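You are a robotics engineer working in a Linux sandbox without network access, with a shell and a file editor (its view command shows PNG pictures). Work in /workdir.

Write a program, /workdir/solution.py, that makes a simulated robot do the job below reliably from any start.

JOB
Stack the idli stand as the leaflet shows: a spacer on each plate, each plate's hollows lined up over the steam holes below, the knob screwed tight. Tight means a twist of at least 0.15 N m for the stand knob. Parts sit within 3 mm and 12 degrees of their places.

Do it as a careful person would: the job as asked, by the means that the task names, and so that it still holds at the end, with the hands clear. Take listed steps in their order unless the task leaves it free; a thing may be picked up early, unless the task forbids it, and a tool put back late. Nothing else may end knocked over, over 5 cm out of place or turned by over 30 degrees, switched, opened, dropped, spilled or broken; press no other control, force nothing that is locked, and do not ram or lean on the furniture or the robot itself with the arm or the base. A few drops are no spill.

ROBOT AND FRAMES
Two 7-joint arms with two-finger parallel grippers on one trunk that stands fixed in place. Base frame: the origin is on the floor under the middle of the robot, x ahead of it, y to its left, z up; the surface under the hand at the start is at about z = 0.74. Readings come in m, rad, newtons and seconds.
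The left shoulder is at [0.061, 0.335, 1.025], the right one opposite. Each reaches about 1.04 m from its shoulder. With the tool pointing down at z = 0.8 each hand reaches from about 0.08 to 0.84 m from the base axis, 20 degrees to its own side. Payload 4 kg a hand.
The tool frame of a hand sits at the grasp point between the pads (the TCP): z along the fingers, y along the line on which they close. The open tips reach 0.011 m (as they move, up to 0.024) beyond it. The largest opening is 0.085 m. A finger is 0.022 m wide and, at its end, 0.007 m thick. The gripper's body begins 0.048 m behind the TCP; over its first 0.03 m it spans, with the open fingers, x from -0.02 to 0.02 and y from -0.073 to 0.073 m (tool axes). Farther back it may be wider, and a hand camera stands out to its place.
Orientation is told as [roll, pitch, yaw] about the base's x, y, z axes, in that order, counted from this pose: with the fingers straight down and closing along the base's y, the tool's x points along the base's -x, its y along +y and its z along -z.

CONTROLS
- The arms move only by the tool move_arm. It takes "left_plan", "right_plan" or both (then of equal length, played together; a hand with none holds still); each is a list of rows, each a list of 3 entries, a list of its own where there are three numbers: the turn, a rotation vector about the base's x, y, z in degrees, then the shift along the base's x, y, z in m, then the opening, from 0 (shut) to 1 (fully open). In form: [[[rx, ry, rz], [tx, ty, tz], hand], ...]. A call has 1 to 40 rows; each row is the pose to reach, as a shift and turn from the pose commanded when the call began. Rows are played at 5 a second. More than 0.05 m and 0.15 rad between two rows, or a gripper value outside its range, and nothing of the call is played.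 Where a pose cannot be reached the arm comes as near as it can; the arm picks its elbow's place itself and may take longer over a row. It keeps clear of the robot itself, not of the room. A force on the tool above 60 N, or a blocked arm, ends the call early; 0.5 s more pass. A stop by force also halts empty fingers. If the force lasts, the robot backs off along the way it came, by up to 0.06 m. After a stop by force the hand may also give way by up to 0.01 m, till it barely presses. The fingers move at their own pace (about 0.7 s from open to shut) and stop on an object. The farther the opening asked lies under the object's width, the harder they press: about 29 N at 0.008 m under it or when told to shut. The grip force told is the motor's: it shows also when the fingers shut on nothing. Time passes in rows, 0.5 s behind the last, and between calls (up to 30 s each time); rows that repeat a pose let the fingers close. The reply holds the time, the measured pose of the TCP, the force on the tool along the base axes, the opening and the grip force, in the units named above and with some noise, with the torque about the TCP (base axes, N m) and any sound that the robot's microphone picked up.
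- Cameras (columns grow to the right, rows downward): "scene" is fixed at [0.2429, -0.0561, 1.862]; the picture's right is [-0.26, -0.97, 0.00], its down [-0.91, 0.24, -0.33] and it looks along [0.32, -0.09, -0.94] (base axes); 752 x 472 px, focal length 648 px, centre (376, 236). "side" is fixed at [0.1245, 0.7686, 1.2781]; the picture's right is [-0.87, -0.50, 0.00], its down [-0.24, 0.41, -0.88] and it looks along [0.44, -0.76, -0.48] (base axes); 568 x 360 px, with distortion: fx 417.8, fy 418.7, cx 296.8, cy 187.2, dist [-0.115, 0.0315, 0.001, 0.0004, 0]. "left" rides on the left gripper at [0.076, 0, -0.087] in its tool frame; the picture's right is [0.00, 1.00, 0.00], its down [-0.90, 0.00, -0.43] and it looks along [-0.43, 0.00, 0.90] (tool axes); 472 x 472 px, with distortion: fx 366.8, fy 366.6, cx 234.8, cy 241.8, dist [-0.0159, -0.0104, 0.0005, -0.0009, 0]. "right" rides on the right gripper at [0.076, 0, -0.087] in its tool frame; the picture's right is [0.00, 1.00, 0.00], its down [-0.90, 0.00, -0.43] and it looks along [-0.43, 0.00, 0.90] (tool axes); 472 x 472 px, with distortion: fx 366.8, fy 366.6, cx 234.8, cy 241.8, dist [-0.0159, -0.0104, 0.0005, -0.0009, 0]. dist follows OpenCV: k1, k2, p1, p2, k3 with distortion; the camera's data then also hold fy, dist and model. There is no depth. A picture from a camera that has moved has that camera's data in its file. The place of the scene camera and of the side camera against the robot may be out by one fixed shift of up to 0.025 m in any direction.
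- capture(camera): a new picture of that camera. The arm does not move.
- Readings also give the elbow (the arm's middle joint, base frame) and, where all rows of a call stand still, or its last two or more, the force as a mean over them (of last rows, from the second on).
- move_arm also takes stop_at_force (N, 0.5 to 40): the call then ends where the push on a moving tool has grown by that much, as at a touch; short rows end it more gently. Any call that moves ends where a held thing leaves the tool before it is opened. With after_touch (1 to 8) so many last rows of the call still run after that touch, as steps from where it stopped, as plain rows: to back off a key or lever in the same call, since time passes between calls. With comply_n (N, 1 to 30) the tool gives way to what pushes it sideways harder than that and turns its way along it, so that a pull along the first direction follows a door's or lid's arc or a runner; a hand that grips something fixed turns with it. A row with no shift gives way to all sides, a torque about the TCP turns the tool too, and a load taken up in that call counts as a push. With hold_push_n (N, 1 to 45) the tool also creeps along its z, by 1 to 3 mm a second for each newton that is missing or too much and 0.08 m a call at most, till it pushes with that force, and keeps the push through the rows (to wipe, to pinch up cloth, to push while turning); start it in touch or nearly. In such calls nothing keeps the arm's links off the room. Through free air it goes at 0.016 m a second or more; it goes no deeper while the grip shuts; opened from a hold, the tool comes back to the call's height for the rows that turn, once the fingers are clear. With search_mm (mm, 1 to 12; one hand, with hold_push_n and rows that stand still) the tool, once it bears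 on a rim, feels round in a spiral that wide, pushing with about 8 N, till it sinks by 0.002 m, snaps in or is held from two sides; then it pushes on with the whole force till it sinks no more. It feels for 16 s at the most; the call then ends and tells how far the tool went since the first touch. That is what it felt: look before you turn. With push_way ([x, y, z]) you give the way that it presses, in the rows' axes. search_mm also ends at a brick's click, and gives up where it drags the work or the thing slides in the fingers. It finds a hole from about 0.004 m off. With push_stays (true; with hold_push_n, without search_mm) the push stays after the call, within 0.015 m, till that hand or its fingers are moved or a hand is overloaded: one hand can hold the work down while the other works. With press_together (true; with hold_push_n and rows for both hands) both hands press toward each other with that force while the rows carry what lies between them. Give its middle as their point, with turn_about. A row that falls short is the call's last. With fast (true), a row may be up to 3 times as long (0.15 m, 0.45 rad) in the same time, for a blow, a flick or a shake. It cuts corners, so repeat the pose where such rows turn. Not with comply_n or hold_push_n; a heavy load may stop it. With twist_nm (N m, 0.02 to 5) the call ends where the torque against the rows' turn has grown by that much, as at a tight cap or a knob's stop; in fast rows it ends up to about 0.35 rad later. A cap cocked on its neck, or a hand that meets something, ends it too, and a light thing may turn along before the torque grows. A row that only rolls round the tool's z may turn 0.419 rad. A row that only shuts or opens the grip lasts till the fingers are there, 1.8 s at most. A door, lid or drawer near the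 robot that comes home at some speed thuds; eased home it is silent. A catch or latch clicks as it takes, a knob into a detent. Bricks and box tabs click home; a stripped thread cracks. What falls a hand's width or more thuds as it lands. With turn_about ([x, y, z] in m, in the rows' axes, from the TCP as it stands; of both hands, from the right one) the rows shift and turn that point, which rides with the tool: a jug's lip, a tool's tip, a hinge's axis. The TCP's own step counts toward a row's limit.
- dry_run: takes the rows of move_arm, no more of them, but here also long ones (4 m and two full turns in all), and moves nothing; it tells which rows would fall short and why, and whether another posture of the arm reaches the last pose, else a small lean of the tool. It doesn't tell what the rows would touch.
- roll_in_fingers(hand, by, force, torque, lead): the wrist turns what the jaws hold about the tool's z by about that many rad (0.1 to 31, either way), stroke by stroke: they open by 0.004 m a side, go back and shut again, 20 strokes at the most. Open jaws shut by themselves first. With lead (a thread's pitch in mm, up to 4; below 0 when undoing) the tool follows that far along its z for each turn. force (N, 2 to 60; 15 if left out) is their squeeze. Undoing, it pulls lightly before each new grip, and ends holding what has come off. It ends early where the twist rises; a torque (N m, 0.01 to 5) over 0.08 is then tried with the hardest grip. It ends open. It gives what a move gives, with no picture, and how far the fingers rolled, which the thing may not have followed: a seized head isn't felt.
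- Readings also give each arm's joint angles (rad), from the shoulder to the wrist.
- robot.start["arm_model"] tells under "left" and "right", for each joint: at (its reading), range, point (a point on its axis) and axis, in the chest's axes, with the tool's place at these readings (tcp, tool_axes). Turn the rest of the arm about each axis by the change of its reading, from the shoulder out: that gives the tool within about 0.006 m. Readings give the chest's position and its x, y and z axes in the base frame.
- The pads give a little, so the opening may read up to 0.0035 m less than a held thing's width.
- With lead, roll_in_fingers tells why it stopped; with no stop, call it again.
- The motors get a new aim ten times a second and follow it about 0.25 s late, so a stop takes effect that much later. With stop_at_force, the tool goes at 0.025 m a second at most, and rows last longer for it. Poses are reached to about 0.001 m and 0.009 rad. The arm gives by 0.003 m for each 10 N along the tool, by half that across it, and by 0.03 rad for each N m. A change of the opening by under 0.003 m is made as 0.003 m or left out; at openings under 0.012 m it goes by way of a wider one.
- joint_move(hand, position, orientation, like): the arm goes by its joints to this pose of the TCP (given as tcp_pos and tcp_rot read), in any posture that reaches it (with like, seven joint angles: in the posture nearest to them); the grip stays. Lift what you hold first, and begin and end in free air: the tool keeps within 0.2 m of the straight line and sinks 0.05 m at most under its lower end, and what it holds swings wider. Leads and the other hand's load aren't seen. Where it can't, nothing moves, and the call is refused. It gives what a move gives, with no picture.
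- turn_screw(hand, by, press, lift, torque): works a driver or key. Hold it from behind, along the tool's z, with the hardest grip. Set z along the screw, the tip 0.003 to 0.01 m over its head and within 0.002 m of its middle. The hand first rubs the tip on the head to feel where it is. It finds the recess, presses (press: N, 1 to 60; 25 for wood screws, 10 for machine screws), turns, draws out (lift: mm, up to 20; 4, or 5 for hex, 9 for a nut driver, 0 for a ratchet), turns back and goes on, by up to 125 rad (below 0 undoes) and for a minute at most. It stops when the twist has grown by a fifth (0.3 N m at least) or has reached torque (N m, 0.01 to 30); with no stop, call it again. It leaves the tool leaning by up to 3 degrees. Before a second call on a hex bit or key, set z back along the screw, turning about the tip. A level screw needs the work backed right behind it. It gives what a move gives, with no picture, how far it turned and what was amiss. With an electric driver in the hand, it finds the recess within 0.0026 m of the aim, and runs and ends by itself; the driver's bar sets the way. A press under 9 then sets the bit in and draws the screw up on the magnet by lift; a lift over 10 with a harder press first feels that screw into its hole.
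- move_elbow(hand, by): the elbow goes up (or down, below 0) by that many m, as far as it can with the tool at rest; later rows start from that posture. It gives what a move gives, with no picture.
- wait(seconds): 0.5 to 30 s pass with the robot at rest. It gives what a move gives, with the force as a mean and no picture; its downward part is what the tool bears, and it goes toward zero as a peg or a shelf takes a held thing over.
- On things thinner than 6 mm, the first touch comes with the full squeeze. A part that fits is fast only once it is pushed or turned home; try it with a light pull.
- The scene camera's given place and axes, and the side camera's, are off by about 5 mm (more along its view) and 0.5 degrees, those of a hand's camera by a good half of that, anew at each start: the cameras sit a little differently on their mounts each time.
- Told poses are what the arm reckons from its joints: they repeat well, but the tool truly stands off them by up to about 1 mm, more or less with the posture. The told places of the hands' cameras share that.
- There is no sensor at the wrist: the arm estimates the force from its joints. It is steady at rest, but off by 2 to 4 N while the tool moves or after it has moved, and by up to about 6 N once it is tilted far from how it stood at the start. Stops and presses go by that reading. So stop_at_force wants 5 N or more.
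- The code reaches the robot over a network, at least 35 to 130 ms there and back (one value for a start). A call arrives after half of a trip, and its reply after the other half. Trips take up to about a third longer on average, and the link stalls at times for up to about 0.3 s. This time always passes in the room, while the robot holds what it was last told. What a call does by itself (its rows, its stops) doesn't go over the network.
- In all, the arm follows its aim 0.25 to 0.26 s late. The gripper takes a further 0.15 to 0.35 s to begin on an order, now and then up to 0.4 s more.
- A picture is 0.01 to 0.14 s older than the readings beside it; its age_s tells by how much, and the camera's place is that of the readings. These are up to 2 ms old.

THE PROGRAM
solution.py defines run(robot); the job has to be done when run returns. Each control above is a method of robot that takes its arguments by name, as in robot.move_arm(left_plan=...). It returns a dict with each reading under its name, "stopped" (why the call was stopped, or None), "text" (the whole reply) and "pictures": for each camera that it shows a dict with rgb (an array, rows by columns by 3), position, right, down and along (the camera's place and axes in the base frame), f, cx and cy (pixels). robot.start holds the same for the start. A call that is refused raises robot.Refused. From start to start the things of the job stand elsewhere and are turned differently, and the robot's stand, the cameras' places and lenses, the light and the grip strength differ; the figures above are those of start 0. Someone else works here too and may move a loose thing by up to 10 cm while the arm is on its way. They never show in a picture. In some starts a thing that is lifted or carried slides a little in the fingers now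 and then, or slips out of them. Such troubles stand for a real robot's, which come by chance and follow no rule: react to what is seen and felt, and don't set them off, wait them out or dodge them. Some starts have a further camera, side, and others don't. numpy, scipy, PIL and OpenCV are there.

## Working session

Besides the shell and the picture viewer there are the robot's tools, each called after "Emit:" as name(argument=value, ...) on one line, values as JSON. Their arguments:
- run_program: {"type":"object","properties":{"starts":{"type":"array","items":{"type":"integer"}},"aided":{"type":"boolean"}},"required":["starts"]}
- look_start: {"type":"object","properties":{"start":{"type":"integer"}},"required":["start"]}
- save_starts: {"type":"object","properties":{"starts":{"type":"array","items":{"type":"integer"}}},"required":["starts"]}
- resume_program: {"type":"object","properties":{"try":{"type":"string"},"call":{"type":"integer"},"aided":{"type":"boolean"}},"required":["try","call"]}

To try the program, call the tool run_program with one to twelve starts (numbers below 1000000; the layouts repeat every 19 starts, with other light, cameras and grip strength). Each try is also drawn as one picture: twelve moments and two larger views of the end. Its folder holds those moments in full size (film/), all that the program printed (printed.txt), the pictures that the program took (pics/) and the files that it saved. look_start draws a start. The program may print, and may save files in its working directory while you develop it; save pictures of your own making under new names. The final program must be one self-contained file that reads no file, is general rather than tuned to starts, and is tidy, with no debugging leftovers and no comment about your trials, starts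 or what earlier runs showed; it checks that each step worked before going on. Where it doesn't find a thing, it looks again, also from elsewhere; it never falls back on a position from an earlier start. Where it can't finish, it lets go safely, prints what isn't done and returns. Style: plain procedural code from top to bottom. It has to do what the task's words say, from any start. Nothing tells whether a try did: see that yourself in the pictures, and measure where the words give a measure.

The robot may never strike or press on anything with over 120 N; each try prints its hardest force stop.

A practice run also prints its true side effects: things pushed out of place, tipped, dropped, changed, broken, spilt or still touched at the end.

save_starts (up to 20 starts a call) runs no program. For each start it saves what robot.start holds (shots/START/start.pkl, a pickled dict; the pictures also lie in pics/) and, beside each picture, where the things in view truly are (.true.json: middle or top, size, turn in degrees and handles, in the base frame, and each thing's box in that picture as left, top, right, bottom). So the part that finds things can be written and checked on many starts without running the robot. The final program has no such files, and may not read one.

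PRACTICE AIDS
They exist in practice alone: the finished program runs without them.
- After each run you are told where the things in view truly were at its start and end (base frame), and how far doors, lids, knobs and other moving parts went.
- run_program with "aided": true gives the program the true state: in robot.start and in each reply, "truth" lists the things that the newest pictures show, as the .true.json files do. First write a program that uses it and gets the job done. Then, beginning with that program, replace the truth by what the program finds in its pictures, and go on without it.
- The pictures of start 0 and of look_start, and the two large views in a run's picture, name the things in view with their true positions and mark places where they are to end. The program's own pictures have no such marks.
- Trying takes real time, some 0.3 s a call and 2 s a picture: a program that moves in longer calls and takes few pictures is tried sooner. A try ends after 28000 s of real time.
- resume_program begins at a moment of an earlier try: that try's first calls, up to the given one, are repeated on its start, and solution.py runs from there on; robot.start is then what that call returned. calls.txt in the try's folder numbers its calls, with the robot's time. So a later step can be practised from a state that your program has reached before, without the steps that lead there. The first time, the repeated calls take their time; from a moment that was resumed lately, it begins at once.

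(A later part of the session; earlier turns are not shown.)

Emit:
run_program(starts=[1,2,3,4,5,6,9,11], aided=true)

```text
start 1: the program ran to its end; ended at 408 s after 236 calls; force stops 0; side effects: none; picture: runs/018_start1/film.png
truly, at the start (base frame, m): idli stand base middle [0.638, -0.058, 0.824], turned 8.0 degrees; idli plate middle [0.62, 0.147, 0.754], turned 92.0 degrees; plate spacer middle [0.372, -0.176, 0.748], turned 5.0 degrees; idli plate middle [0.656, -0.268, 0.754], turned 180.0 degrees; plate spacer middle [0.473, -0.073, 0.748], turned 101.0 degrees; idli plate middle [0.528, 0.44, 0.754], turned 138.0 degrees; plate spacer middle [0.478, 0.082, 0.748], turned -150.0 degrees; idli plate middle [0.434, -0.391, 0.754], turned 89.0 degrees; plate spacer middle [0.459, 0.126, 0.748], turned -60.0 degrees; stand knob middle [0.478, -0.179, 0.755], turned 40.0 degrees; idli stand leaflet middle [0.876, -0.132, 0.873], turned -86.0 degrees
truly, at the end (base frame, m): idli stand base middle [0.637, -0.055, 0.824], turned 9.0 degrees; idli plate middle [0.637, -0.055, 0.771], turned 93.0 degrees; plate spacer middle [0.572, -0.062, 0.77], turned 51.0 degrees; idli plate middle [0.684, -0.151, 0.772], turned -171.0 degrees; plate spacer middle [0.588, -0.055, 0.769], turned 129.0 degrees; idli plate middle [0.528, 0.44, 0.754], turned 138.0 degrees; plate spacer middle [0.478, 0.082, 0.748], turned -150.0 degrees; idli plate middle [0.434, -0.391, 0.754], turned 89.0 degrees; plate spacer middle [0.59, -0.022, 0.783], turned -19.0 degrees; stand knob middle [0.527, -0.136, 0.755], turned 28.0 degrees
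late -0.0002 0.0171 36.8 ((0.5+0.2j), -4.0, 'tilt', 0, 'yaw', 182)
[136] carried ((1.2-0.2j), -4.3, 'tilt', 0, 'yaw', 182)
[138] watch (0.1+0j) True
[142] peck 0j 13.4 ((1.3+0.1j), -4.3, 'tilt', 0, 'yaw', 182)
[151] seat True [ 0.323  -0.364   0.0259]
[158] stand (0.6366-0.0575j) 1.7 12 (-0.4+0.5j)
[161] plan spacer 0.88 ('right', array([  0.4737,  -0.0737,   0.7437, -60.    ,  37.    ]), array([  0.6366,  -0.0575,   0.7877, -30.    ,  37.    ]))
[172] see spacer ((-0.6-0j), 0.0)
[173] see spacer ((-0.7+0.1j), 0.0)
[178] picked spacer 0.0002 0.0178 36.9 ((0.9-0.4j), 4.4, 'tilt', 0, 'yaw', 161)
[183] dropped 2 5 ['heard: thud']
[197] LANDED spacer [0.591, -0.062, 0.768] tilt 90 yaw 151.0 from stand 0.046
[205] plan spacer 1.0 ('left', array([  0.3721,  -0.1777,   0.7437, 240.    ,  37.    ]), array([  0.6366,  -0.0575,   0.7877, 270.    ,  37.    ]))
[210] see spacer ((-0.2+1j), 0.0)
[212] see spacer ((-0.1+0.8j), 0.0)
[217] picked spacer -0.0002 0.0178 37.3 ((1-0j), 4.2, 'tilt', 0, 'yaw', 125)
[223] dropped 4 7 ['heard: thud']
[229] LANDED spacer [0.573, -0.063, 0.765] tilt 80 yaw 46.0 from stand 0.064
[236] LANDED spacer [0.589, -0.055, 0.765] tilt 87 yaw 128.0 from stand 0.048
[246] plan spacer 1.15 ('left', array([  0.4584,   0.1265,   0.7437, 270.    ,  37.    ]), array([  0.6366,  -0.0575,   0.7877, 270.    ,  37.    ]))
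[250] see spacer ((-0+0.7j), 0.0)
[251] see spacer ((-0.1+0.9j), 0.0)
[256] picked spacer -0.0002 0.0175 37.1 ((0.7+0.2j), 4.1, 'tilt', 0, 'yaw', 30)
[262] dropped 3 6 ['heard: thud']
[269] LANDED spacer [0.573, -0.062, 0.765] tilt 81 yaw 45.0 from stand 0.064
[275] LANDED spacer [0.591, -0.021, 0.775] tilt 5 yaw -21.0 from stand 0.058
[284] plan knob 0.68 ('right', array([   0.4791,   -0.1798,    0.7497, -240.    ,   15.    ]), array([   0.6366,   -0.0575,    0.9127, -270.    ,   15.    ]))
[288] see knob ((1.1-0.3j), 0.0)
[289] see knob ((1+0j), 0.0)
[294] picked knob 0.0004 0.0315 35.2 ((0.5+0.1j), 5.9, 'tilt', 0, 'yaw', 279)
[300] dropped 0 5 ['heard: thud']
[307] LANDED knob [0.527, -0.136, 0.755] tilt 0 yaw 28.0 from stand 0.135
[314] plan plate 0.74 ('right', array([   0.6569,   -0.2684,    0.7577, -285.    ,   25.    ]), array([   0.6366,   -0.0575,    0.8057, -255.    ,   25.    ]))
[349] see plate ((0.5-1.1j), 0.2)
[351] see plate ((0.5-0.7j), 0.2)
[356] picked plate 0.0001 0.0171 36.8 ((0.2-0.2j), -3.9, 'tilt', 0, 'yaw', 105)
[362] dropped 2 6 []
[368] LANDED plate [0.684, -0.151, 0.772] tilt 19 yaw -171.0 from stand 0.105

start 2: the program ran to its end; ended at 497 s after 289 calls; force stops 0; side effects: idli knob on the floor; picture: runs/018_start2/film.png
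truly, at the start (base frame, m): idli stand base middle [0.663, -0.085, 0.824], turned 91.0 degrees; idli plate middle [0.712, 0.129, 0.754], turned 91.0 degrees; plate spacer middle [0.509, -0.002, 0.748], turned -18.0 degrees; idli plate middle [0.719, -0.316, 0.754], turned 57.0 degrees; plate spacer middle [0.467, -0.298, 0.748], turned 177.0 degrees; idli plate middle [0.547, 0.255, 0.754], turned 123.0 degrees; plate spacer middle [0.547, -0.187, 0.748], turned 156.0 degrees; idli plate middle [0.551, -0.438, 0.754], turned 93.0 degrees; plate spacer middle [0.511, 0.069, 0.748], turned 75.0 degrees; stand knob middle [0.488, -0.11, 0.755], turned 132.0 degrees
truly, at the end (base frame, m): idli stand base middle [0.664, -0.085, 0.824], turned 91.0 degrees; idli plate middle [0.664, -0.085, 0.77], turned 91.0 degrees; plate spacer middle [0.647, -0.076, 0.81], turned -2.0 degrees; idli plate middle [0.664, -0.085, 0.803], turned 46.0 degrees; plate spacer middle [0.62, -0.121, 0.797], turned 166.0 degrees; idli plate middle [0.547, 0.255, 0.754], turned 123.0 degrees; plate spacer middle [0.664, -0.084, 0.792], turned 126.0 degrees; idli plate middle [0.602, -0.27, 0.754], turned 91.0 degrees; plate spacer middle [0.626, -0.047, 0.796], turned 116.0 degrees; stand knob middle [-0.016, -0.473, 0.014], turned -172.0 degrees
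0, 'yaw', 342)
[225] watch -0.1j True
[230] peck 0j 13.0 ((0.7+0.4j), -2.1, 'tilt', 0, 'yaw', 342)
[238] seat True [ 0.3967  0.0017 -0.9156]
[244] stand (0.6634-0.0854j) 46.2 12 (-0.6-0.4j)
[247] plan spacer 0.72 ('left', array([  0.5079,  -0.0027,   0.7431, 255.    ,  25.    ]), array([  0.6634,  -0.0854,   0.8191, 285.    ,  25.    ]))
[252] see spacer ((0.5-0.3j), 0.0)
[253] see spacer ((0.3-0j), 0.0)
[259] picked spacer -0.0004 0.0181 39.3 ((-0.7+0.4j), 4.5, 'tilt', 0, 'yaw', 86)
[264] dropped 3 5 ['heard: thud']
[271] LANDED spacer [0.648, -0.077, 0.811] tilt 0 yaw -2.0 from stand 0.018
[276] setback the left hand finds no place to look from
[290] plan spacer 0.81 ('left', array([  0.5111,   0.0693,   0.7431, 240.    ,  25.    ]), array([  0.6634,  -0.0854,   0.8191, 300.    ,  25.    ]))
[295] see spacer ((0.6-0.3j), 0.0)
[297] see spacer ((0.6-0.5j), 0.0)
[302] picked spacer -0.0003 0.0181 40.0 ((0.1+0.3j), 4.4, 'tilt', 0, 'yaw', 195)
[308] dropped 4 8 ['heard: thud']
[315] LANDED spacer [0.647, -0.076, 0.81] tilt 3 yaw -2.0 from stand 0.019
[322] setback the left hand finds no place to look from
[334] plan spacer 0.95 ('right', array([   0.4666,   -0.2985,    0.7431, -240.    ,   25.    ]), array([   0.6634,   -0.0854,    0.8191, -270.    ,   25.    ]))
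[338] see spacer ((0.3-0.2j), 0.0)
[340] see spacer ((0.2+0.2j), 0.0)
[345] picked spacer 0.0002 0.0181 39.8 ((0.3+0.3j), 4.7, 'tilt', 0, 'yaw', 57)
[351] dropped 3 7 ['heard: thud']
[357] LANDED spacer [0.621, -0.121, 0.797] tilt 89 yaw 166.0 from stand 0.055
[362] LANDED spacer [0.626, -0.047, 0.796] tilt 5 yaw 116.0 from stand 0.054
[370] plan knob 0.65 ('right', array([   0.4871,   -0.1096,    0.7491, -225.    ,   15.    ]), array([   0.6634,   -0.0854,    0.9121, -285.    ,   15.    ]))
[375] see knob ((-0.2+0.2j), 0.0)
[377] see knob ((-0.5+0.4j), 0.0)
[382] picked knob -0.0002 0.0316 37.7 ((-0.6-0.1j), 6.5, 'tilt', 0, 'yaw', 357)
[388] dropped 6 8 []
[395] LANDED knob [-0.016, -0.473, 0.014] tilt 66 yaw -172.0 from stand 0.782
[395] setback the right hand finds no place to look from
[406] plan plate 1.09 ('right', array([   0.5499,   -0.4381,    0.7571, -270.    ,   25.    ]), array([   0.6634,   -0.0854,    0.8371, -270.    ,   25.    ]))
[439] see plate ((-0.7+0.1j), 3.1)
[441] see plate ((-0.9+0.6j), 3.1)
[446] picked plate 0.0001 0.0172 39.5 ((-0.3-0.4j), -3.1, 'tilt', 0, 'yaw', 3)
[453] dropped 3 9 ['heard: thud']
[459] LANDED plate [0.602, -0.27, 0.754] tilt 0 yaw 91.0 from stand 0.195

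start 3: the program ran to its end; ended at 413 s after 239 calls; force stops 0; side effects: none; picture: runs/018_start3/film.png
truly, at the start (base frame, m): idli stand base middle [0.495, -0.038, 0.824], turned 91.0 degrees; idli plate middle [0.535, 0.148, 0.754], turned 88.0 degrees; plate spacer middle [0.357, -0.119, 0.748], turned -52.0 degrees; idli plate middle [0.55, -0.25, 0.754], turned 65.0 degrees; plate spacer middle [0.297, -0.279, 0.748], turned -135.0 degrees; idli plate middle [0.418, 0.41, 0.754], turned 59.0 degrees; plate spacer middle [0.369, -0.173, 0.748], turned 0.0 degrees; idli plate middle [0.471, -0.463, 0.754], turned 116.0 degrees; plate spacer middle [0.639, -0.085, 0.748], turned 13.0 degrees; stand knob middle [0.328, 0.014, 0.755], turned -134.0 degrees; idli stand leaflet middle [0.815, -0.051, 0.873], turned -98.0 degrees
truly, at the end (base frame, m): idli stand base middle [0.495, -0.038, 0.824], turned 91.0 degrees; idli plate middle [0.495, -0.038, 0.771], turned 87.0 degrees; plate spacer middle [0.499, 0.009, 0.772], turned 99.0 degrees; idli plate middle [0.506, -0.146, 0.769], turned 97.0 degrees; plate spacer middle [0.481, -0.052, 0.778], turned -150.0 degrees; idli plate middle [0.418, 0.41, 0.754], turned 59.0 degrees; plate spacer middle [0.492, 0.028, 0.777], turned -7.0 degrees; idli plate middle [0.471, -0.463, 0.754], turned 116.0 degrees; plate spacer middle [0.639, -0.085, 0.748], turned 13.0 degrees; stand knob middle [0.44, -0.032, 0.776], turned -73.0 degrees
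 'yaw', 208)
[136] watch (0.1-0.1j) True
[141] peck 0j 13.1 ((-0-0.1j), -3.3, 'tilt', 0, 'yaw', 208)
[149] seat True [-0.0588 -0.345  -0.4717]
[156] stand (0.4951-0.0384j) 88.2 12 (0.1-0.4j)
[159] plan spacer 0.74 ('right', array([   0.3568,   -0.1192,    0.7434, -240.    ,   37.    ]), array([   0.4951,   -0.0384,    0.7874, -240.    ,   37.    ]))
[163] see spacer ((0.3+0j), 0.0)
[164] see spacer ((0.4-0.3j), 0.0)
[170] picked spacer 0.0 0.0178 32.5 ((0.3+0.1j), 4.5, 'tilt', 0, 'yaw', 188)
[175] dropped 3 4 ['heard: thud']
[181] LANDED spacer [0.496, 0.008, 0.768] tilt 90 yaw 88.0 from stand 0.046
[193] plan spacer 0.78 ('right', array([   0.3685,   -0.174 ,    0.7434, -240.    ,   37.    ]), array([   0.4951,   -0.0384,    0.7874, -240.    ,   37.    ]))
[196] see spacer ((0.1-0.5j), 0.0)
[198] see spacer ((0.2-0.9j), 0.0)
[203] picked spacer 0.0003 0.0181 32.6 ((1.1-0.2j), 4.8, 'tilt', 0, 'yaw', 240)
[209] dropped 4 5 ['heard: thud']
[215] LANDED spacer [0.499, 0.02, 0.764] tilt 91 yaw -81.0 from stand 0.059
[225] LANDED spacer [0.489, 0.035, 0.77] tilt 148 yaw 46.0 from stand 0.074
[240] plan spacer 1.06 ('right', array([   0.2966,   -0.2798,    0.7434, -195.    ,   37.    ]), array([   0.4951,   -0.0384,    0.7874, -225.    ,   37.    ]))
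[245] see spacer ((0.6-0.5j), 0.0)
[246] see spacer ((0.7-0.6j), 0.0)
[251] picked spacer -0.0001 0.0181 32.5 ((0.7-0.4j), 4.6, 'tilt', 0, 'yaw', 60)
[258] dropped 6 8 ['heard: thud']
[264] LANDED spacer [0.499, 0.019, 0.764] tilt 90 yaw -78.0 from stand 0.058
[274] LANDED spacer [0.484, -0.052, 0.781] tilt 5 yaw -150.0 from stand 0.018
[279] LANDED spacer [0.489, 0.034, 0.769] tilt 148 yaw 46.0 from stand 0.073
[292] plan knob 0.57 ('right', array([   0.3293,    0.0146,    0.7494, -195.    ,    0.    ]), array([   0.4951,   -0.0384,    0.9124, -225.    ,    0.    ]))
[298] see knob ((0.9-0.6j), 0.0)
[299] see knob ((0.4-0.6j), 0.0)
[304] picked knob -0.0003 0.0314 32.3 ((0.5-0.5j), 6.7, 'tilt', 0, 'yaw', 61)
[310] dropped 3 5 ['heard: thud']
[316] LANDED knob [0.441, -0.034, 0.774] tilt 179 yaw -62.0 from stand 0.054
[326] plan plate 0.72 ('right', array([   0.5496,   -0.2506,    0.7574, -255.    ,   25.    ]), array([   0.4951,   -0.0384,    0.8054, -225.    ,   25.    ]))
[360] see plate ((-0.1-0.4j), 65.0)
[361] see plate ((-0.2-0.1j), 64.9)
[366] picked plate 0.0 0.017 32.8 ((0.2-0.3j), -3.5, 'tilt', 0, 'yaw', 320)
[372] dropped 2 6 []
[378] LANDED plate [0.506, -0.146, 0.769] tilt 13 yaw 97.0 from stand 0.108

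start 4: the program ran to its end; ended at 406 s after 238 calls; force stops 0; side effects: none; picture: runs/018_start4/film.png
truly, at the start (base frame, m): idli stand base middle [0.552, -0.046, 0.824], turned 86.0 degrees; idli plate middle [0.617, 0.165, 0.754], turned 102.0 degrees; plate spacer middle [0.46, 0.13, 0.748], turned -90.0 degrees; idli plate middle [0.625, -0.262, 0.754], turned 87.0 degrees; plate spacer middle [0.418, -0.03, 0.748], turned 102.0 degrees; idli plate middle [0.447, 0.305, 0.754], turned 123.0 degrees; plate spacer middle [0.391, 0.145, 0.748], turned 88.0 degrees; idli plate middle [0.434, -0.386, 0.754], turned 96.0 degrees; plate spacer middle [0.452, -0.193, 0.748], turned -115.0 degrees; stand knob middle [0.464, 0.083, 0.755], turned -42.0 degrees; idli stand leaflet middle [0.864, -0.016, 0.873], turned -86.0 degrees
truly, at the end (base frame, m): idli stand base middle [0.552, -0.046, 0.824], turned 86.0 degrees; idli plate middle [0.599, 0.03, 0.773], turned 106.0 degrees; plate spacer middle [0.46, 0.13, 0.748], turned -90.0 degrees; idli plate middle [0.552, -0.046, 0.771], turned 114.0 degrees; plate spacer middle [0.498, -0.064, 0.771], turned 91.0 degrees; idli plate middle [0.447, 0.305, 0.754], turned 123.0 degrees; plate spacer middle [0.523, 0.006, 0.765], turned -15.0 degrees; idli plate middle [0.434, -0.386, 0.754], turned 96.0 degrees; plate spacer middle [0.508, -0.078, 0.776], turned 24.0 degrees; stand knob middle [0.393, -0.104, 0.756], turned -74.0 degrees
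[128] picked plate 0.0004 0.0173 38.5 ((1.2+0.4j), -3.8, 'tilt', 0, 'yaw', 357)
[133] carried ((0.5-0.3j), -3.4, 'tilt', 0, 'yaw', 357)
[135] watch (0.1-0j) True
[140] peck 0j 13.0 ((1+0.3j), -4.2, 'tilt', 0, 'yaw', 357)
[148] seat True [ 0.1672 -0.1593  0.4637]
[155] stand (0.5532-0.0456j) 27.6 12 (0.2-0.6j)
[157] plan spacer 0.73 ('right', array([   0.4526,   -0.1925,    0.7432, -225.    ,   37.    ]), array([   0.5532,   -0.0456,    0.7872, -255.    ,   37.    ]))
[162] see spacer ((0.9-0.2j), 0.0)
[163] see spacer ((1.1-0.4j), 0.0)
[168] picked spacer -0.0001 0.0173 37.7 ((0.8+0.4j), 4.3, 'tilt', 0, 'yaw', 110)
[174] dropped 1 5 ['heard: thud']
[179] LANDED spacer [0.505, -0.108, 0.773] tilt 5 yaw -142.0 from stand 0.079
[186] plan spacer 0.86 ('right', array([  0.4188,  -0.0303,   0.7432, -30.    ,  37.    ]), array([  0.5532,  -0.0456,   0.7872, -30.    ,  37.    ]))
[198] see spacer ((-0-0j), 0.0)
[199] see spacer ((-0.4+0j), 0.0)
[204] picked spacer -0.0002 0.018 37.8 ((0.8+0.2j), 4.6, 'tilt', 0, 'yaw', 133)
[210] dropped 1 4 ['heard: thud']
[222] LANDED spacer [0.503, -0.073, 0.763] tilt 92 yaw -119.0 from stand 0.057
[227] LANDED spacer [0.502, -0.106, 0.773] tilt 5 yaw -144.0 from stand 0.079
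[233] plan spacer 1.08 ('left', array([  0.3913,   0.146 ,   0.7432, 105.    ,  37.    ]), array([ 0.5532, -0.0456,  0.7872, 15.    , 37.    ]))
[241] see spacer ((-0.9-0.4j), 0.0)
[243] see spacer ((-1.1+0j), 0.0)
[248] picked spacer -0.0003 0.018 38.1 ((-0.1-0.3j), 4.8, 'tilt', 0, 'yaw', 343)
[255] dropped 9 12 ['heard: thud']
[268] LANDED spacer [0.502, -0.073, 0.763] tilt 92 yaw -120.0 from stand 0.058
[275] LANDED spacer [0.539, -0.025, 0.78] tilt 5 yaw 9.0 from stand 0.025
[282] plan knob 0.49 ('left', array([  0.4654,   0.0839,   0.7492, 255.    ,   0.    ]), array([  0.5532,  -0.0456,   0.9122, 255.    ,   0.    ]))
[285] see knob ((1.1+0.4j), 0.0)
[287] see knob ((0.8+0.2j), 0.0)
[292] picked knob 0.0001 0.0315 36.1 ((0.4+0.2j), 6.6, 'tilt', 0, 'yaw', 63)
[297] dropped 1 4 ['heard: thud']
[304] LANDED knob [0.393, -0.104, 0.756] tilt 180 yaw -74.0 from stand 0.171
[316] plan plate 0.72 ('left', array([  0.6173,   0.1651,   0.7572, 255.    ,  25.    ]), array([  0.5532,  -0.0456,   0.8052, 255.    ,  25.    ]))
[351] see plate ((0.3+0j), 11.8)
[353] see plate ((0.4-0.3j), 11.8)
[358] picked plate 0.0003 0.0175 37.6 ((1+0.1j), -3.4, 'tilt', 0, 'yaw', 207)
[363] dropped 3 5 []
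[369] LANDED plate [0.599, 0.03, 0.773] tilt 20 yaw 106.0 from stand 0.088

start 5: the program ran to its end; ended at 414 s after 239 calls; force stops 0; side effects: none; picture: runs/018_start5/film.png
truly, at the start (base frame, m): idli stand base middle [0.641, -0.041, 0.824], turned 86.0 degrees; idli plate middle [0.692, 0.149, 0.754], turned 99.0 degrees; plate spacer middle [0.498, -0.032, 0.748], turned 121.0 degrees; idli plate middle [0.701, -0.249, 0.754], turned 67.0 degrees; plate spacer middle [0.489, -0.243, 0.748], turned 14.0 degrees; idli plate middle [0.547, 0.305, 0.754], turned 123.0 degrees; plate spacer middle [0.562, 0.126, 0.748], turned -83.0 degrees; idli plate middle [0.579, -0.494, 0.754], turned 2.0 degrees; plate spacer middle [0.547, 0.072, 0.748], turned -169.0 degrees; stand knob middle [0.505, -0.178, 0.755], turned -29.0 degrees
truly, at the end (base frame, m): idli stand base middle [0.641, -0.041, 0.824], turned 86.0 degrees; idli plate middle [0.642, -0.04, 0.771], turned 99.0 degrees; plate spacer middle [0.583, -0.038, 0.769], turned 160.0 degrees; idli plate middle [0.663, -0.149, 0.769], turned 108.0 degrees; plate spacer middle [0.589, -0.058, 0.767], turned -75.0 degrees; idli plate middle [0.547, 0.305, 0.754], turned 123.0 degrees; plate spacer middle [0.562, 0.126, 0.748], turned -83.0 degrees; idli plate middle [0.579, -0.494, 0.754], turned 2.0 degrees; plate spacer middle [0.604, 0.002, 0.783], turned -156.0 degrees; stand knob middle [0.641, 0.205, 0.756], turned -29.0 degrees
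rried ((2.2-0.2j), -4.2, 'tilt', 0, 'yaw', 173)
[140] watch (0.1-0.2j) True
[145] peck 0j 12.9 ((1.7-0.3j), -4.0, 'tilt', 0, 'yaw', 173)
[154] seat True [ 0.5272 -0.1082  0.1949]
[161] stand (0.6427-0.0397j) 11.3 12 (0.7+1.3j)
[163] plan spacer 0.7 ('left', array([  0.5473,   0.0725,   0.7439, 255.    ,  37.    ]), array([  0.6427,  -0.0397,   0.7879, 285.    ,  37.    ]))
[168] see spacer ((1+1.4j), 0.0)
[169] see spacer ((1.2+2.1j), 0.0)
[175] picked spacer 0.0005 0.0176 33.1 ((3.4-0.1j), 3.6, 'tilt', 0, 'yaw', 295)
[180] dropped 0 4 ['heard: thud']
[186] LANDED spacer [0.598, 0.015, 0.774] tilt 5 yaw 172.0 from stand 0.071
[195] plan spacer 0.88 ('right', array([  0.498 ,  -0.0312,   0.7439, -45.    ,  37.    ]), array([  0.6427,  -0.0397,   0.7879, -15.    ,  37.    ]))
[207] see spacer ((0.5+1.3j), 0.0)
[208] see spacer ((0.3+1.2j), 0.0)
[214] picked spacer -0.0003 0.018 32.9 ((0.3+0.2j), 4.0, 'tilt', 0, 'yaw', 166)
[219] dropped 0 4 ['heard: thud']
[233] LANDED spacer [0.591, -0.038, 0.767] tilt 122 yaw 161.0 from stand 0.052
[239] LANDED spacer [0.598, 0.015, 0.775] tilt 5 yaw 171.0 from stand 0.071
[250] plan spacer 0.91 ('right', array([   0.4895,   -0.2424,    0.7439, -240.    ,   37.    ]), array([   0.6427,   -0.0397,    0.7879, -270.    ,   37.    ]))
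[254] see spacer ((0.6-0j), 0.0)
[256] see spacer ((0.4-0.1j), 0.0)
[261] picked spacer -0.0005 0.0172 32.8 ((-0.6+1.4j), 4.1, 'tilt', 0, 'yaw', 253)
[267] dropped 4 7 ['heard: thud']
[275] LANDED spacer [0.583, -0.039, 0.766] tilt 115 yaw 161.0 from stand 0.06
[280] LANDED spacer [0.592, -0.058, 0.765] tilt 94 yaw -75.0 from stand 0.054
[288] plan knob 0.66 ('right', array([   0.505 ,   -0.1779,    0.7499, -255.    ,   15.    ]), array([   0.6427,   -0.0397,    0.9129, -285.    ,   15.    ]))
[292] see knob (-0.1j, 0.0)
[294] see knob ((-0.2+0.4j), 0.0)
[299] picked knob 0.0001 0.0316 31.5 ((-0.8+1.3j), 5.8, 'tilt', 0, 'yaw', 226)
[305] dropped 4 5 ['heard: thud']
[311] LANDED knob [0.641, 0.205, 0.756] tilt 180 yaw -29.0 from stand 0.245
[311] setback the right hand finds no place to look from
[323] plan plate 0.76 ('right', array([   0.7015,   -0.2492,    0.7579, -300.    ,   25.    ]), array([   0.6427,   -0.0397,    0.8059, -270.    ,   25.    ]))
[357] see plate ((0.5+0.5j), 67.2)
[358] see plate ((0.6+0.9j), 67.2)
[364] picked plate -0.0003 0.0176 32.9 ((-1.6+1.3j), -3.8, 'tilt', 0, 'yaw', 7)
[370] dropped 3 6 []
[376] LANDED plate [0.663, -0.149, 0.769] tilt 15 yaw 108.0 from stand 0.111

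start 6: the program ran to its end; ended at 474 s after 280 calls; force stops 0; side effects: none; picture: runs/018_start6/film.png
truly, at the start (base frame, m): idli stand base middle [0.47, 0.007, 0.824], turned -180.0 degrees; idli plate middle [0.582, 0.199, 0.754], turned 94.0 degrees; plate spacer middle [0.531, 0.388, 0.748], turned 7.0 degrees; idli plate middle [0.55, -0.2, 0.754], turned 65.0 degrees; plate spacer middle [0.585, 0.057, 0.748], turned -117.0 degrees; idli plate middle [0.388, 0.448, 0.754], turned 74.0 degrees; plate spacer middle [0.386, 0.291, 0.748], turned 165.0 degrees; idli plate middle [0.387, -0.358, 0.754], turned 98.0 degrees; plate spacer middle [0.607, -0.395, 0.748], turned -21.0 degrees; stand knob middle [0.328, -0.071, 0.755], turned 127.0 degrees; idli stand leaflet middle [0.816, 0.104, 0.873], turned -95.0 degrees
truly, at the end (base frame, m): idli stand base middle [0.471, 0.007, 0.824], turned -180.0 degrees; idli plate middle [0.471, 0.007, 0.77], turned 65.0 degrees; plate spacer middle [0.456, 0.059, 0.799], turned -172.0 degrees; idli plate middle [0.47, 0.007, 0.802], turned 109.0 degrees; plate spacer middle [0.529, 0.019, 0.801], turned -108.0 degrees; idli plate middle [0.388, 0.448, 0.754], turned 74.0 degrees; plate spacer middle [0.47, 0.008, 0.792], turned -166.0 degrees; idli plate middle [0.428, -0.176, 0.754], turned 87.0 degrees; plate spacer middle [0.493, -0.047, 0.8], turned 82.0 degrees; stand knob middle [0.454, -0.009, 0.819], turned 127.0 degrees
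01 0.0181 35.2 ((1-0j), -3.3, 'tilt', 0, 'yaw', 305)
[221] carried ((0.8-0.1j), -3.5, 'tilt', 0, 'yaw', 305)
[224] watch (-0-0j) True
[228] peck 0j 12.9 ((0.4-0.2j), -3.6, 'tilt', 0, 'yaw', 305)
[235] seat True [-0.0842  0.5005 -0.0878]
[241] stand (0.4715+0.0061j) 19.3 9 (0.5+0.1j)
[245] plan spacer 1.1 ('left', array([  0.5314,   0.3872,   0.7435, 255.    ,  25.    ]), array([  0.4715,   0.0061,   0.8195, 225.    ,  25.    ]))
[249] see spacer ((-0.4-0.3j), 0.0)
[251] see spacer ((-0.2+0.1j), 0.0)
[256] picked spacer -0.0003 0.0172 35.0 ((-0.2-0.6j), 4.2, 'tilt', 0, 'yaw', 111)
[262] dropped 6 9 ['heard: thud']
[268] LANDED spacer [0.438, 0.055, 0.801] tilt 125 yaw -151.0 from stand 0.059
[276] plan spacer 1.17 ('right', array([   0.6072,   -0.3948,    0.7435, -270.    ,   25.    ]), array([   0.4715,    0.0061,    0.8195, -210.    ,   25.    ]))
[280] see spacer ((-0-0.4j), 0.0)
[281] see spacer (-0.2j, 0.0)
[286] picked spacer -0.0002 0.0172 34.5 ((1.1-0.1j), 4.6, 'tilt', 0, 'yaw', 249)
[293] dropped 8 11 ['heard: thud']
[300] LANDED spacer [0.454, 0.053, 0.799] tilt 180 yaw -171.0 from stand 0.05
[310] LANDED spacer [0.496, -0.049, 0.801] tilt 105 yaw 39.0 from stand 0.06
[316] plan spacer 1.59 ('left', array([  0.5855,   0.0564,   0.7435, 225.    ,  25.    ]), array([  0.4715,   0.0061,   0.8195, 195.    ,  25.    ]))
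[320] see spacer ((0.2+0.3j), 0.0)
[321] see spacer ((0.3+0.5j), 0.0)
[326] picked spacer 0.0001 0.0181 35.4 ((0.6-0.1j), 4.6, 'tilt', 0, 'yaw', 18)
[331] dropped 1 4 ['heard: thud']
[338] LANDED spacer [0.53, 0.021, 0.801] tilt 72 yaw -112.0 from stand 0.06
[343] LANDED spacer [0.495, -0.049, 0.801] tilt 101 yaw 46.0 from stand 0.06
[354] plan knob 0.57 ('left', array([  0.3299,  -0.0724,   0.7495, 255.    ,   0.    ]), array([  0.4715,   0.0061,   0.9125, 255.    ,   0.    ]))
[359] see knob ((-0.3-0.5j), 0.0)
[361] see knob ((-0.7+0.1j), 0.0)
[366] picked knob 0.0 0.0316 33.8 ((-0.3-0.1j), 6.5, 'tilt', 0, 'yaw', 232)
[371] dropped 2 4 ['heard: thud']
[377] LANDED knob [0.455, -0.006, 0.819] tilt 0 yaw 126.0 from stand 0.021
[386] plan plate 1.11 ('right', array([   0.3877,   -0.3587,    0.7575, -225.    ,   25.    ]), array([   0.4715,    0.0061,    0.8375, -225.    ,   25.    ]))
[420] see plate ((1.1-0.7j), 8.2)
[422] see plate ((0.8-0.5j), 8.2)
[427] picked plate 0.0001 0.0172 34.7 ((0.5-0.4j), -3.4, 'tilt', 0, 'yaw', 323)
[433] dropped 3 9 ['heard: thud']
[439] LANDED plate [0.428, -0.176, 0.754] tilt 0 yaw 87.0 from stand 0.187

start 9: the program ran to its end; ended at 398 s after 238 calls; force stops 0; side effects: idli spacer2 on the floor; idli knob on the floor; picture: runs/018_start9/film.png
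truly, at the start (base frame, m): idli stand base middle [0.66, 0.05, 0.824], turned 90.0 degrees; idli plate middle [0.658, 0.253, 0.754], turned 89.0 degrees; plate spacer middle [0.533, 0.361, 0.748], turned -115.0 degrees; idli plate middle [0.7, -0.15, 0.754], turned 65.0 degrees; plate spacer middle [0.49, -0.18, 0.748], turned -12.0 degrees; idli plate middle [0.679, 0.515, 0.754], turned -84.0 degrees; plate spacer middle [0.45, 0.127, 0.748], turned -51.0 degrees; idli plate middle [0.565, -0.337, 0.754], turned 85.0 degrees; plate spacer middle [0.56, 0.001, 0.748], turned -27.0 degrees; stand knob middle [0.484, 0.005, 0.755], turned -150.0 degrees
truly, at the end (base frame, m): idli stand base middle [0.66, 0.051, 0.824], turned 90.0 degrees; idli plate middle [0.66, 0.052, 0.771], turned 89.0 degrees; plate spacer middle [0.659, 0.1, 0.772], turned -120.0 degrees; idli plate middle [0.649, 0.013, 0.846], turned 13.0 degrees; plate spacer middle [0.643, 0.032, 0.778], turned 31.0 degrees; idli plate middle [0.679, 0.515, 0.754], turned -84.0 degrees; plate spacer middle [0.221, 0.206, 0.009], turned 135.0 degrees; idli plate middle [0.565, -0.337, 0.754], turned 85.0 degrees; plate spacer middle [0.571, -0.015, 0.748], turned -21.0 degrees; stand knob middle [0.313, 0.173, 0.016], turned -86.0 degrees
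-1.2j), -2.4, 'tilt', 0, 'yaw', 179)
[138] carried ((1.3-1.1j), -2.5, 'tilt', 0, 'yaw', 179)
[140] watch (0.3+0.1j) True
[144] peck 0j 13.1 ((1.2-1.5j), -2.5, 'tilt', 0, 'yaw', 179)
[153] seat True [ 0.3816 -0.3887 -0.1507]
[160] stand (0.6622+0.0519j) -0.8 12 (2.2+1.9j)
[162] plan spacer 0.86 ('left', array([  0.4526,   0.1281,   0.7426, 210.    ,  37.    ]), array([  0.6622,   0.0519,   0.7866, 270.    ,  37.    ]))
[168] see spacer ((2.1+0.8j), 0.0)
[169] see spacer ((2.7+1.2j), 0.0)
[174] picked spacer 0.0004 0.0176 21.7 ((2.2-0.2j), 5.2, 'tilt', 0, 'yaw', 100)
[180] dropped 1 8 ['heard: thud, thud']
[187] LANDED spacer [0.221, 0.206, 0.009] tilt 90 yaw 135.0 from stand 0.467
[187] setback the left hand finds no place to look from
[198] plan spacer 1.01 ('left', array([  0.4902,  -0.1794,   0.7426, 255.    ,  37.    ]), array([  0.6622,   0.0519,   0.7866, 285.    ,  37.    ]))
[203] see spacer ((2.3+1.2j), 0.0)
[205] see spacer ((2.1+2j), 0.0)
[210] picked spacer 0.0 0.018 19.9 ((1.9-1.6j), 5.5, 'tilt', 0, 'yaw', 94)
[216] dropped 4 7 ['heard: thud']
[222] LANDED spacer [0.643, 0.029, 0.779] tilt 0 yaw 30.0 from stand 0.03
[235] plan spacer 1.1 ('left', array([  0.5341,   0.3628,   0.7426, 270.    ,  37.    ]), array([  0.6622,   0.0519,   0.7866, 270.    ,  37.    ]))
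[238] see spacer ((1.1+1.8j), 0.0)
[240] see spacer ((1.2+2.5j), 0.0)
[245] picked spacer 0.0 0.018 20.6 ((2.2-0.3j), 5.7, 'tilt', 0, 'yaw', 335)
[251] dropped 7 8 ['heard: thud']
[257] LANDED spacer [0.665, 0.103, 0.768] tilt 90 yaw -128.0 from stand 0.051
[262] LANDED spacer [0.643, 0.031, 0.779] tilt 0 yaw 32.0 from stand 0.028
[272] plan knob 0.62 ('left', array([  0.4859,   0.0069,   0.7486, 255.    ,  15.    ]), array([  0.6622,   0.0519,   0.9116, 285.    ,  15.    ]))
[277] see knob ((2.2+2.3j), 0.0)
[279] see knob ((2.1+1.6j), 0.0)
[284] picked knob -0.0001 0.0317 21.1 ((2-1j), 7.2, 'tilt', 0, 'yaw', 315)
[290] dropped 1 5 ['heard: thud, thud, thud']
[297] LANDED knob [0.313, 0.173, 0.016] tilt 180 yaw -86.0 from stand 0.37
[297] setback the left hand finds no place to look from
[306] plan plate 0.74 ('right', array([   0.7007,   -0.1487,    0.7566, -285.    ,   25.    ]), array([   0.6622,    0.0519,    0.8046, -285.    ,   25.    ]))
[338] see plate ((1.1+0.1j), 65.3)
[339] see plate ((0.9-0j), 65.3)
[344] picked plate -0.0001 0.0176 21.1 ((-0.2+0.7j), -2.4, 'tilt', 0, 'yaw', 350)
[350] dropped 3 5 []
[356] LANDED plate [0.649, 0.013, 0.846] tilt 62 yaw 13.0 from stand 0.041

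start 11: the program ran to its end; ended at 516 s after 294 calls; force stops 0; side effects: none; picture: runs/018_start11/film.png
truly, at the start (base frame, m): idli stand base middle [0.603, 0.06, 0.824], turned 93.0 degrees; idli plate middle [0.661, 0.28, 0.754], turned 110.0 degrees; plate spacer middle [0.454, -0.118, 0.748], turned 18.0 degrees; idli plate middle [0.65, -0.15, 0.754], turned 65.0 degrees; plate spacer middle [0.403, 0.074, 0.748], turned 3.0 degrees; idli plate middle [0.545, 0.449, 0.754], turned 119.0 degrees; plate spacer middle [0.5, 0.119, 0.748], turned -151.0 degrees; idli plate middle [0.567, -0.37, 0.754], turned 117.0 degrees; plate spacer middle [0.474, 0.051, 0.748], turned -97.0 degrees; stand knob middle [0.721, 0.068, 0.755], turned -112.0 degrees
truly, at the end (base frame, m): idli stand base middle [0.603, 0.059, 0.824], turned 93.0 degrees; idli plate middle [0.603, 0.058, 0.803], turned 108.0 degrees; plate spacer middle [0.474, -0.172, 0.748], turned 18.0 degrees; idli plate middle [0.603, 0.059, 0.77], turned 64.0 degrees; plate spacer middle [0.603, 0.059, 0.792], turned -28.0 degrees; idli plate middle [0.547, 0.174, 0.792], turned 114.0 degrees; plate spacer middle [0.585, 0.06, 0.811], turned -136.0 degrees; idli plate middle [0.567, -0.37, 0.754], turned 117.0 degrees; plate spacer middle [0.643, 0.082, 0.802], turned -76.0 degrees; stand knob middle [0.587, 0.108, 0.803], turned 40.0 degrees
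0.7574, 270.    ,  25.    ]), array([  0.603 ,   0.0602,   0.8054, 269.3884,  25.    ]))
[231] stand (0.603+0.06j) 65.2 11 0j
[235] see plate ((-1.6+0.3j), 20.4)
[236] see plate ((-1.5+0.2j), 20.4)
[241] picked plate -0.0 0.0179 25.6 ((0.3-0.4j), -3.4, 'tilt', 0, 'yaw', 200)
[246] carried (-0.1j, -2.9, 'tilt', 0, 'yaw', 200)
[248] watch (0.1-0.1j) True
[253] peck 0j 13.0 ((0.6-0.2j), -3.4, 'tilt', 0, 'yaw', 200)
[260] seat True [ 0.3626 -0.0508 -0.18  ]
[266] stand (0.6031+0.059j) 20.4 12 (0.1-1j)
[269] plan spacer 0.81 ('right', array([   0.4543,   -0.1176,    0.7434, -225.    ,   25.    ]), array([   0.6031,    0.059 ,    0.8194, -255.    ,   25.    ]))
[274] see spacer ((0.6+0.8j), 0.0)
[275] see spacer None
[275] setback a spacer is no longer where it was
[287] plan spacer 0.81 ('right', array([ 0.473 ,  0.0503,  0.7434,  0.    , 25.    ]), array([ 0.6031,  0.059 ,  0.8194,  0.    , 25.    ]))
[298] see spacer ((-0.4-0.7j), 0.0)
[300] see spacer ((-2.2-0.2j), 0.0)
[305] picked spacer 0.0 0.0176 25.8 ((1.3-0.6j), 5.0, 'tilt', 0, 'yaw', 263)
[310] dropped 1 3 []
[326] LANDED spacer [0.474, -0.172, 0.748] tilt 0 yaw 18.0 from stand 0.265
[331] LANDED spacer [0.642, 0.082, 0.802] tilt 60 yaw -79.0 from stand 0.045
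[335] setback the right hand finds no place to look from
[347] plan spacer 1.3 ('right', array([  0.4972,   0.1191,   0.7434, -30.    ,  37.    ]), array([  0.6031,   0.059 ,   0.8194, -30.    ,  37.    ]))
[358] see spacer ((-2.2+0.6j), 0.0)
[360] see spacer ((-2.9+1.6j), 0.0)
[364] picked spacer 0.0005 0.0179 26.0 ((2.4-0.3j), 4.5, 'tilt', 0, 'yaw', 239)
[370] dropped 1 3 ['heard: thud']
[383] LANDED spacer [0.584, 0.06, 0.811] tilt 0 yaw -135.0 from stand 0.019
[397] plan knob 0.66 ('left', array([  0.47  ,   0.215 ,   0.7494, 240.    ,   0.    ]), array([  0.6031,   0.059 ,   0.9124, 240.    ,   0.    ]))
[401] see knob ((-0.5+1.6j), 0.0)
[402] see knob ((-1.2+1.4j), 0.0)
[408] picked knob 0.0 0.0316 26.0 ((0.5+0.3j), 6.6, 'tilt', 1, 'yaw', 308)
[413] dropped 2 5 ['heard: thud']
[420] LANDED knob [0.59, 0.112, 0.807] tilt 177 yaw 49.0 from stand 0.055
[426] plan plate 1.11 ('left', array([  0.5446,   0.4484,   0.7574, 255.    ,  25.    ]), array([  0.6031,   0.059 ,   0.8374, 255.    ,  25.    ]))
[462] see plate ((-1.5+0.1j), 29.6)
[463] see plate ((-1.2-0.2j), 29.6)
[468] picked plate 0.0003 0.0176 25.7 ((0.2+0.6j), -3.3, 'tilt', 0, 'yaw', 224)
[475] dropped 6 9 []
[481] LANDED plate [0.547, 0.174, 0.792] tilt 34 yaw 114.0 from stand 0.128
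```

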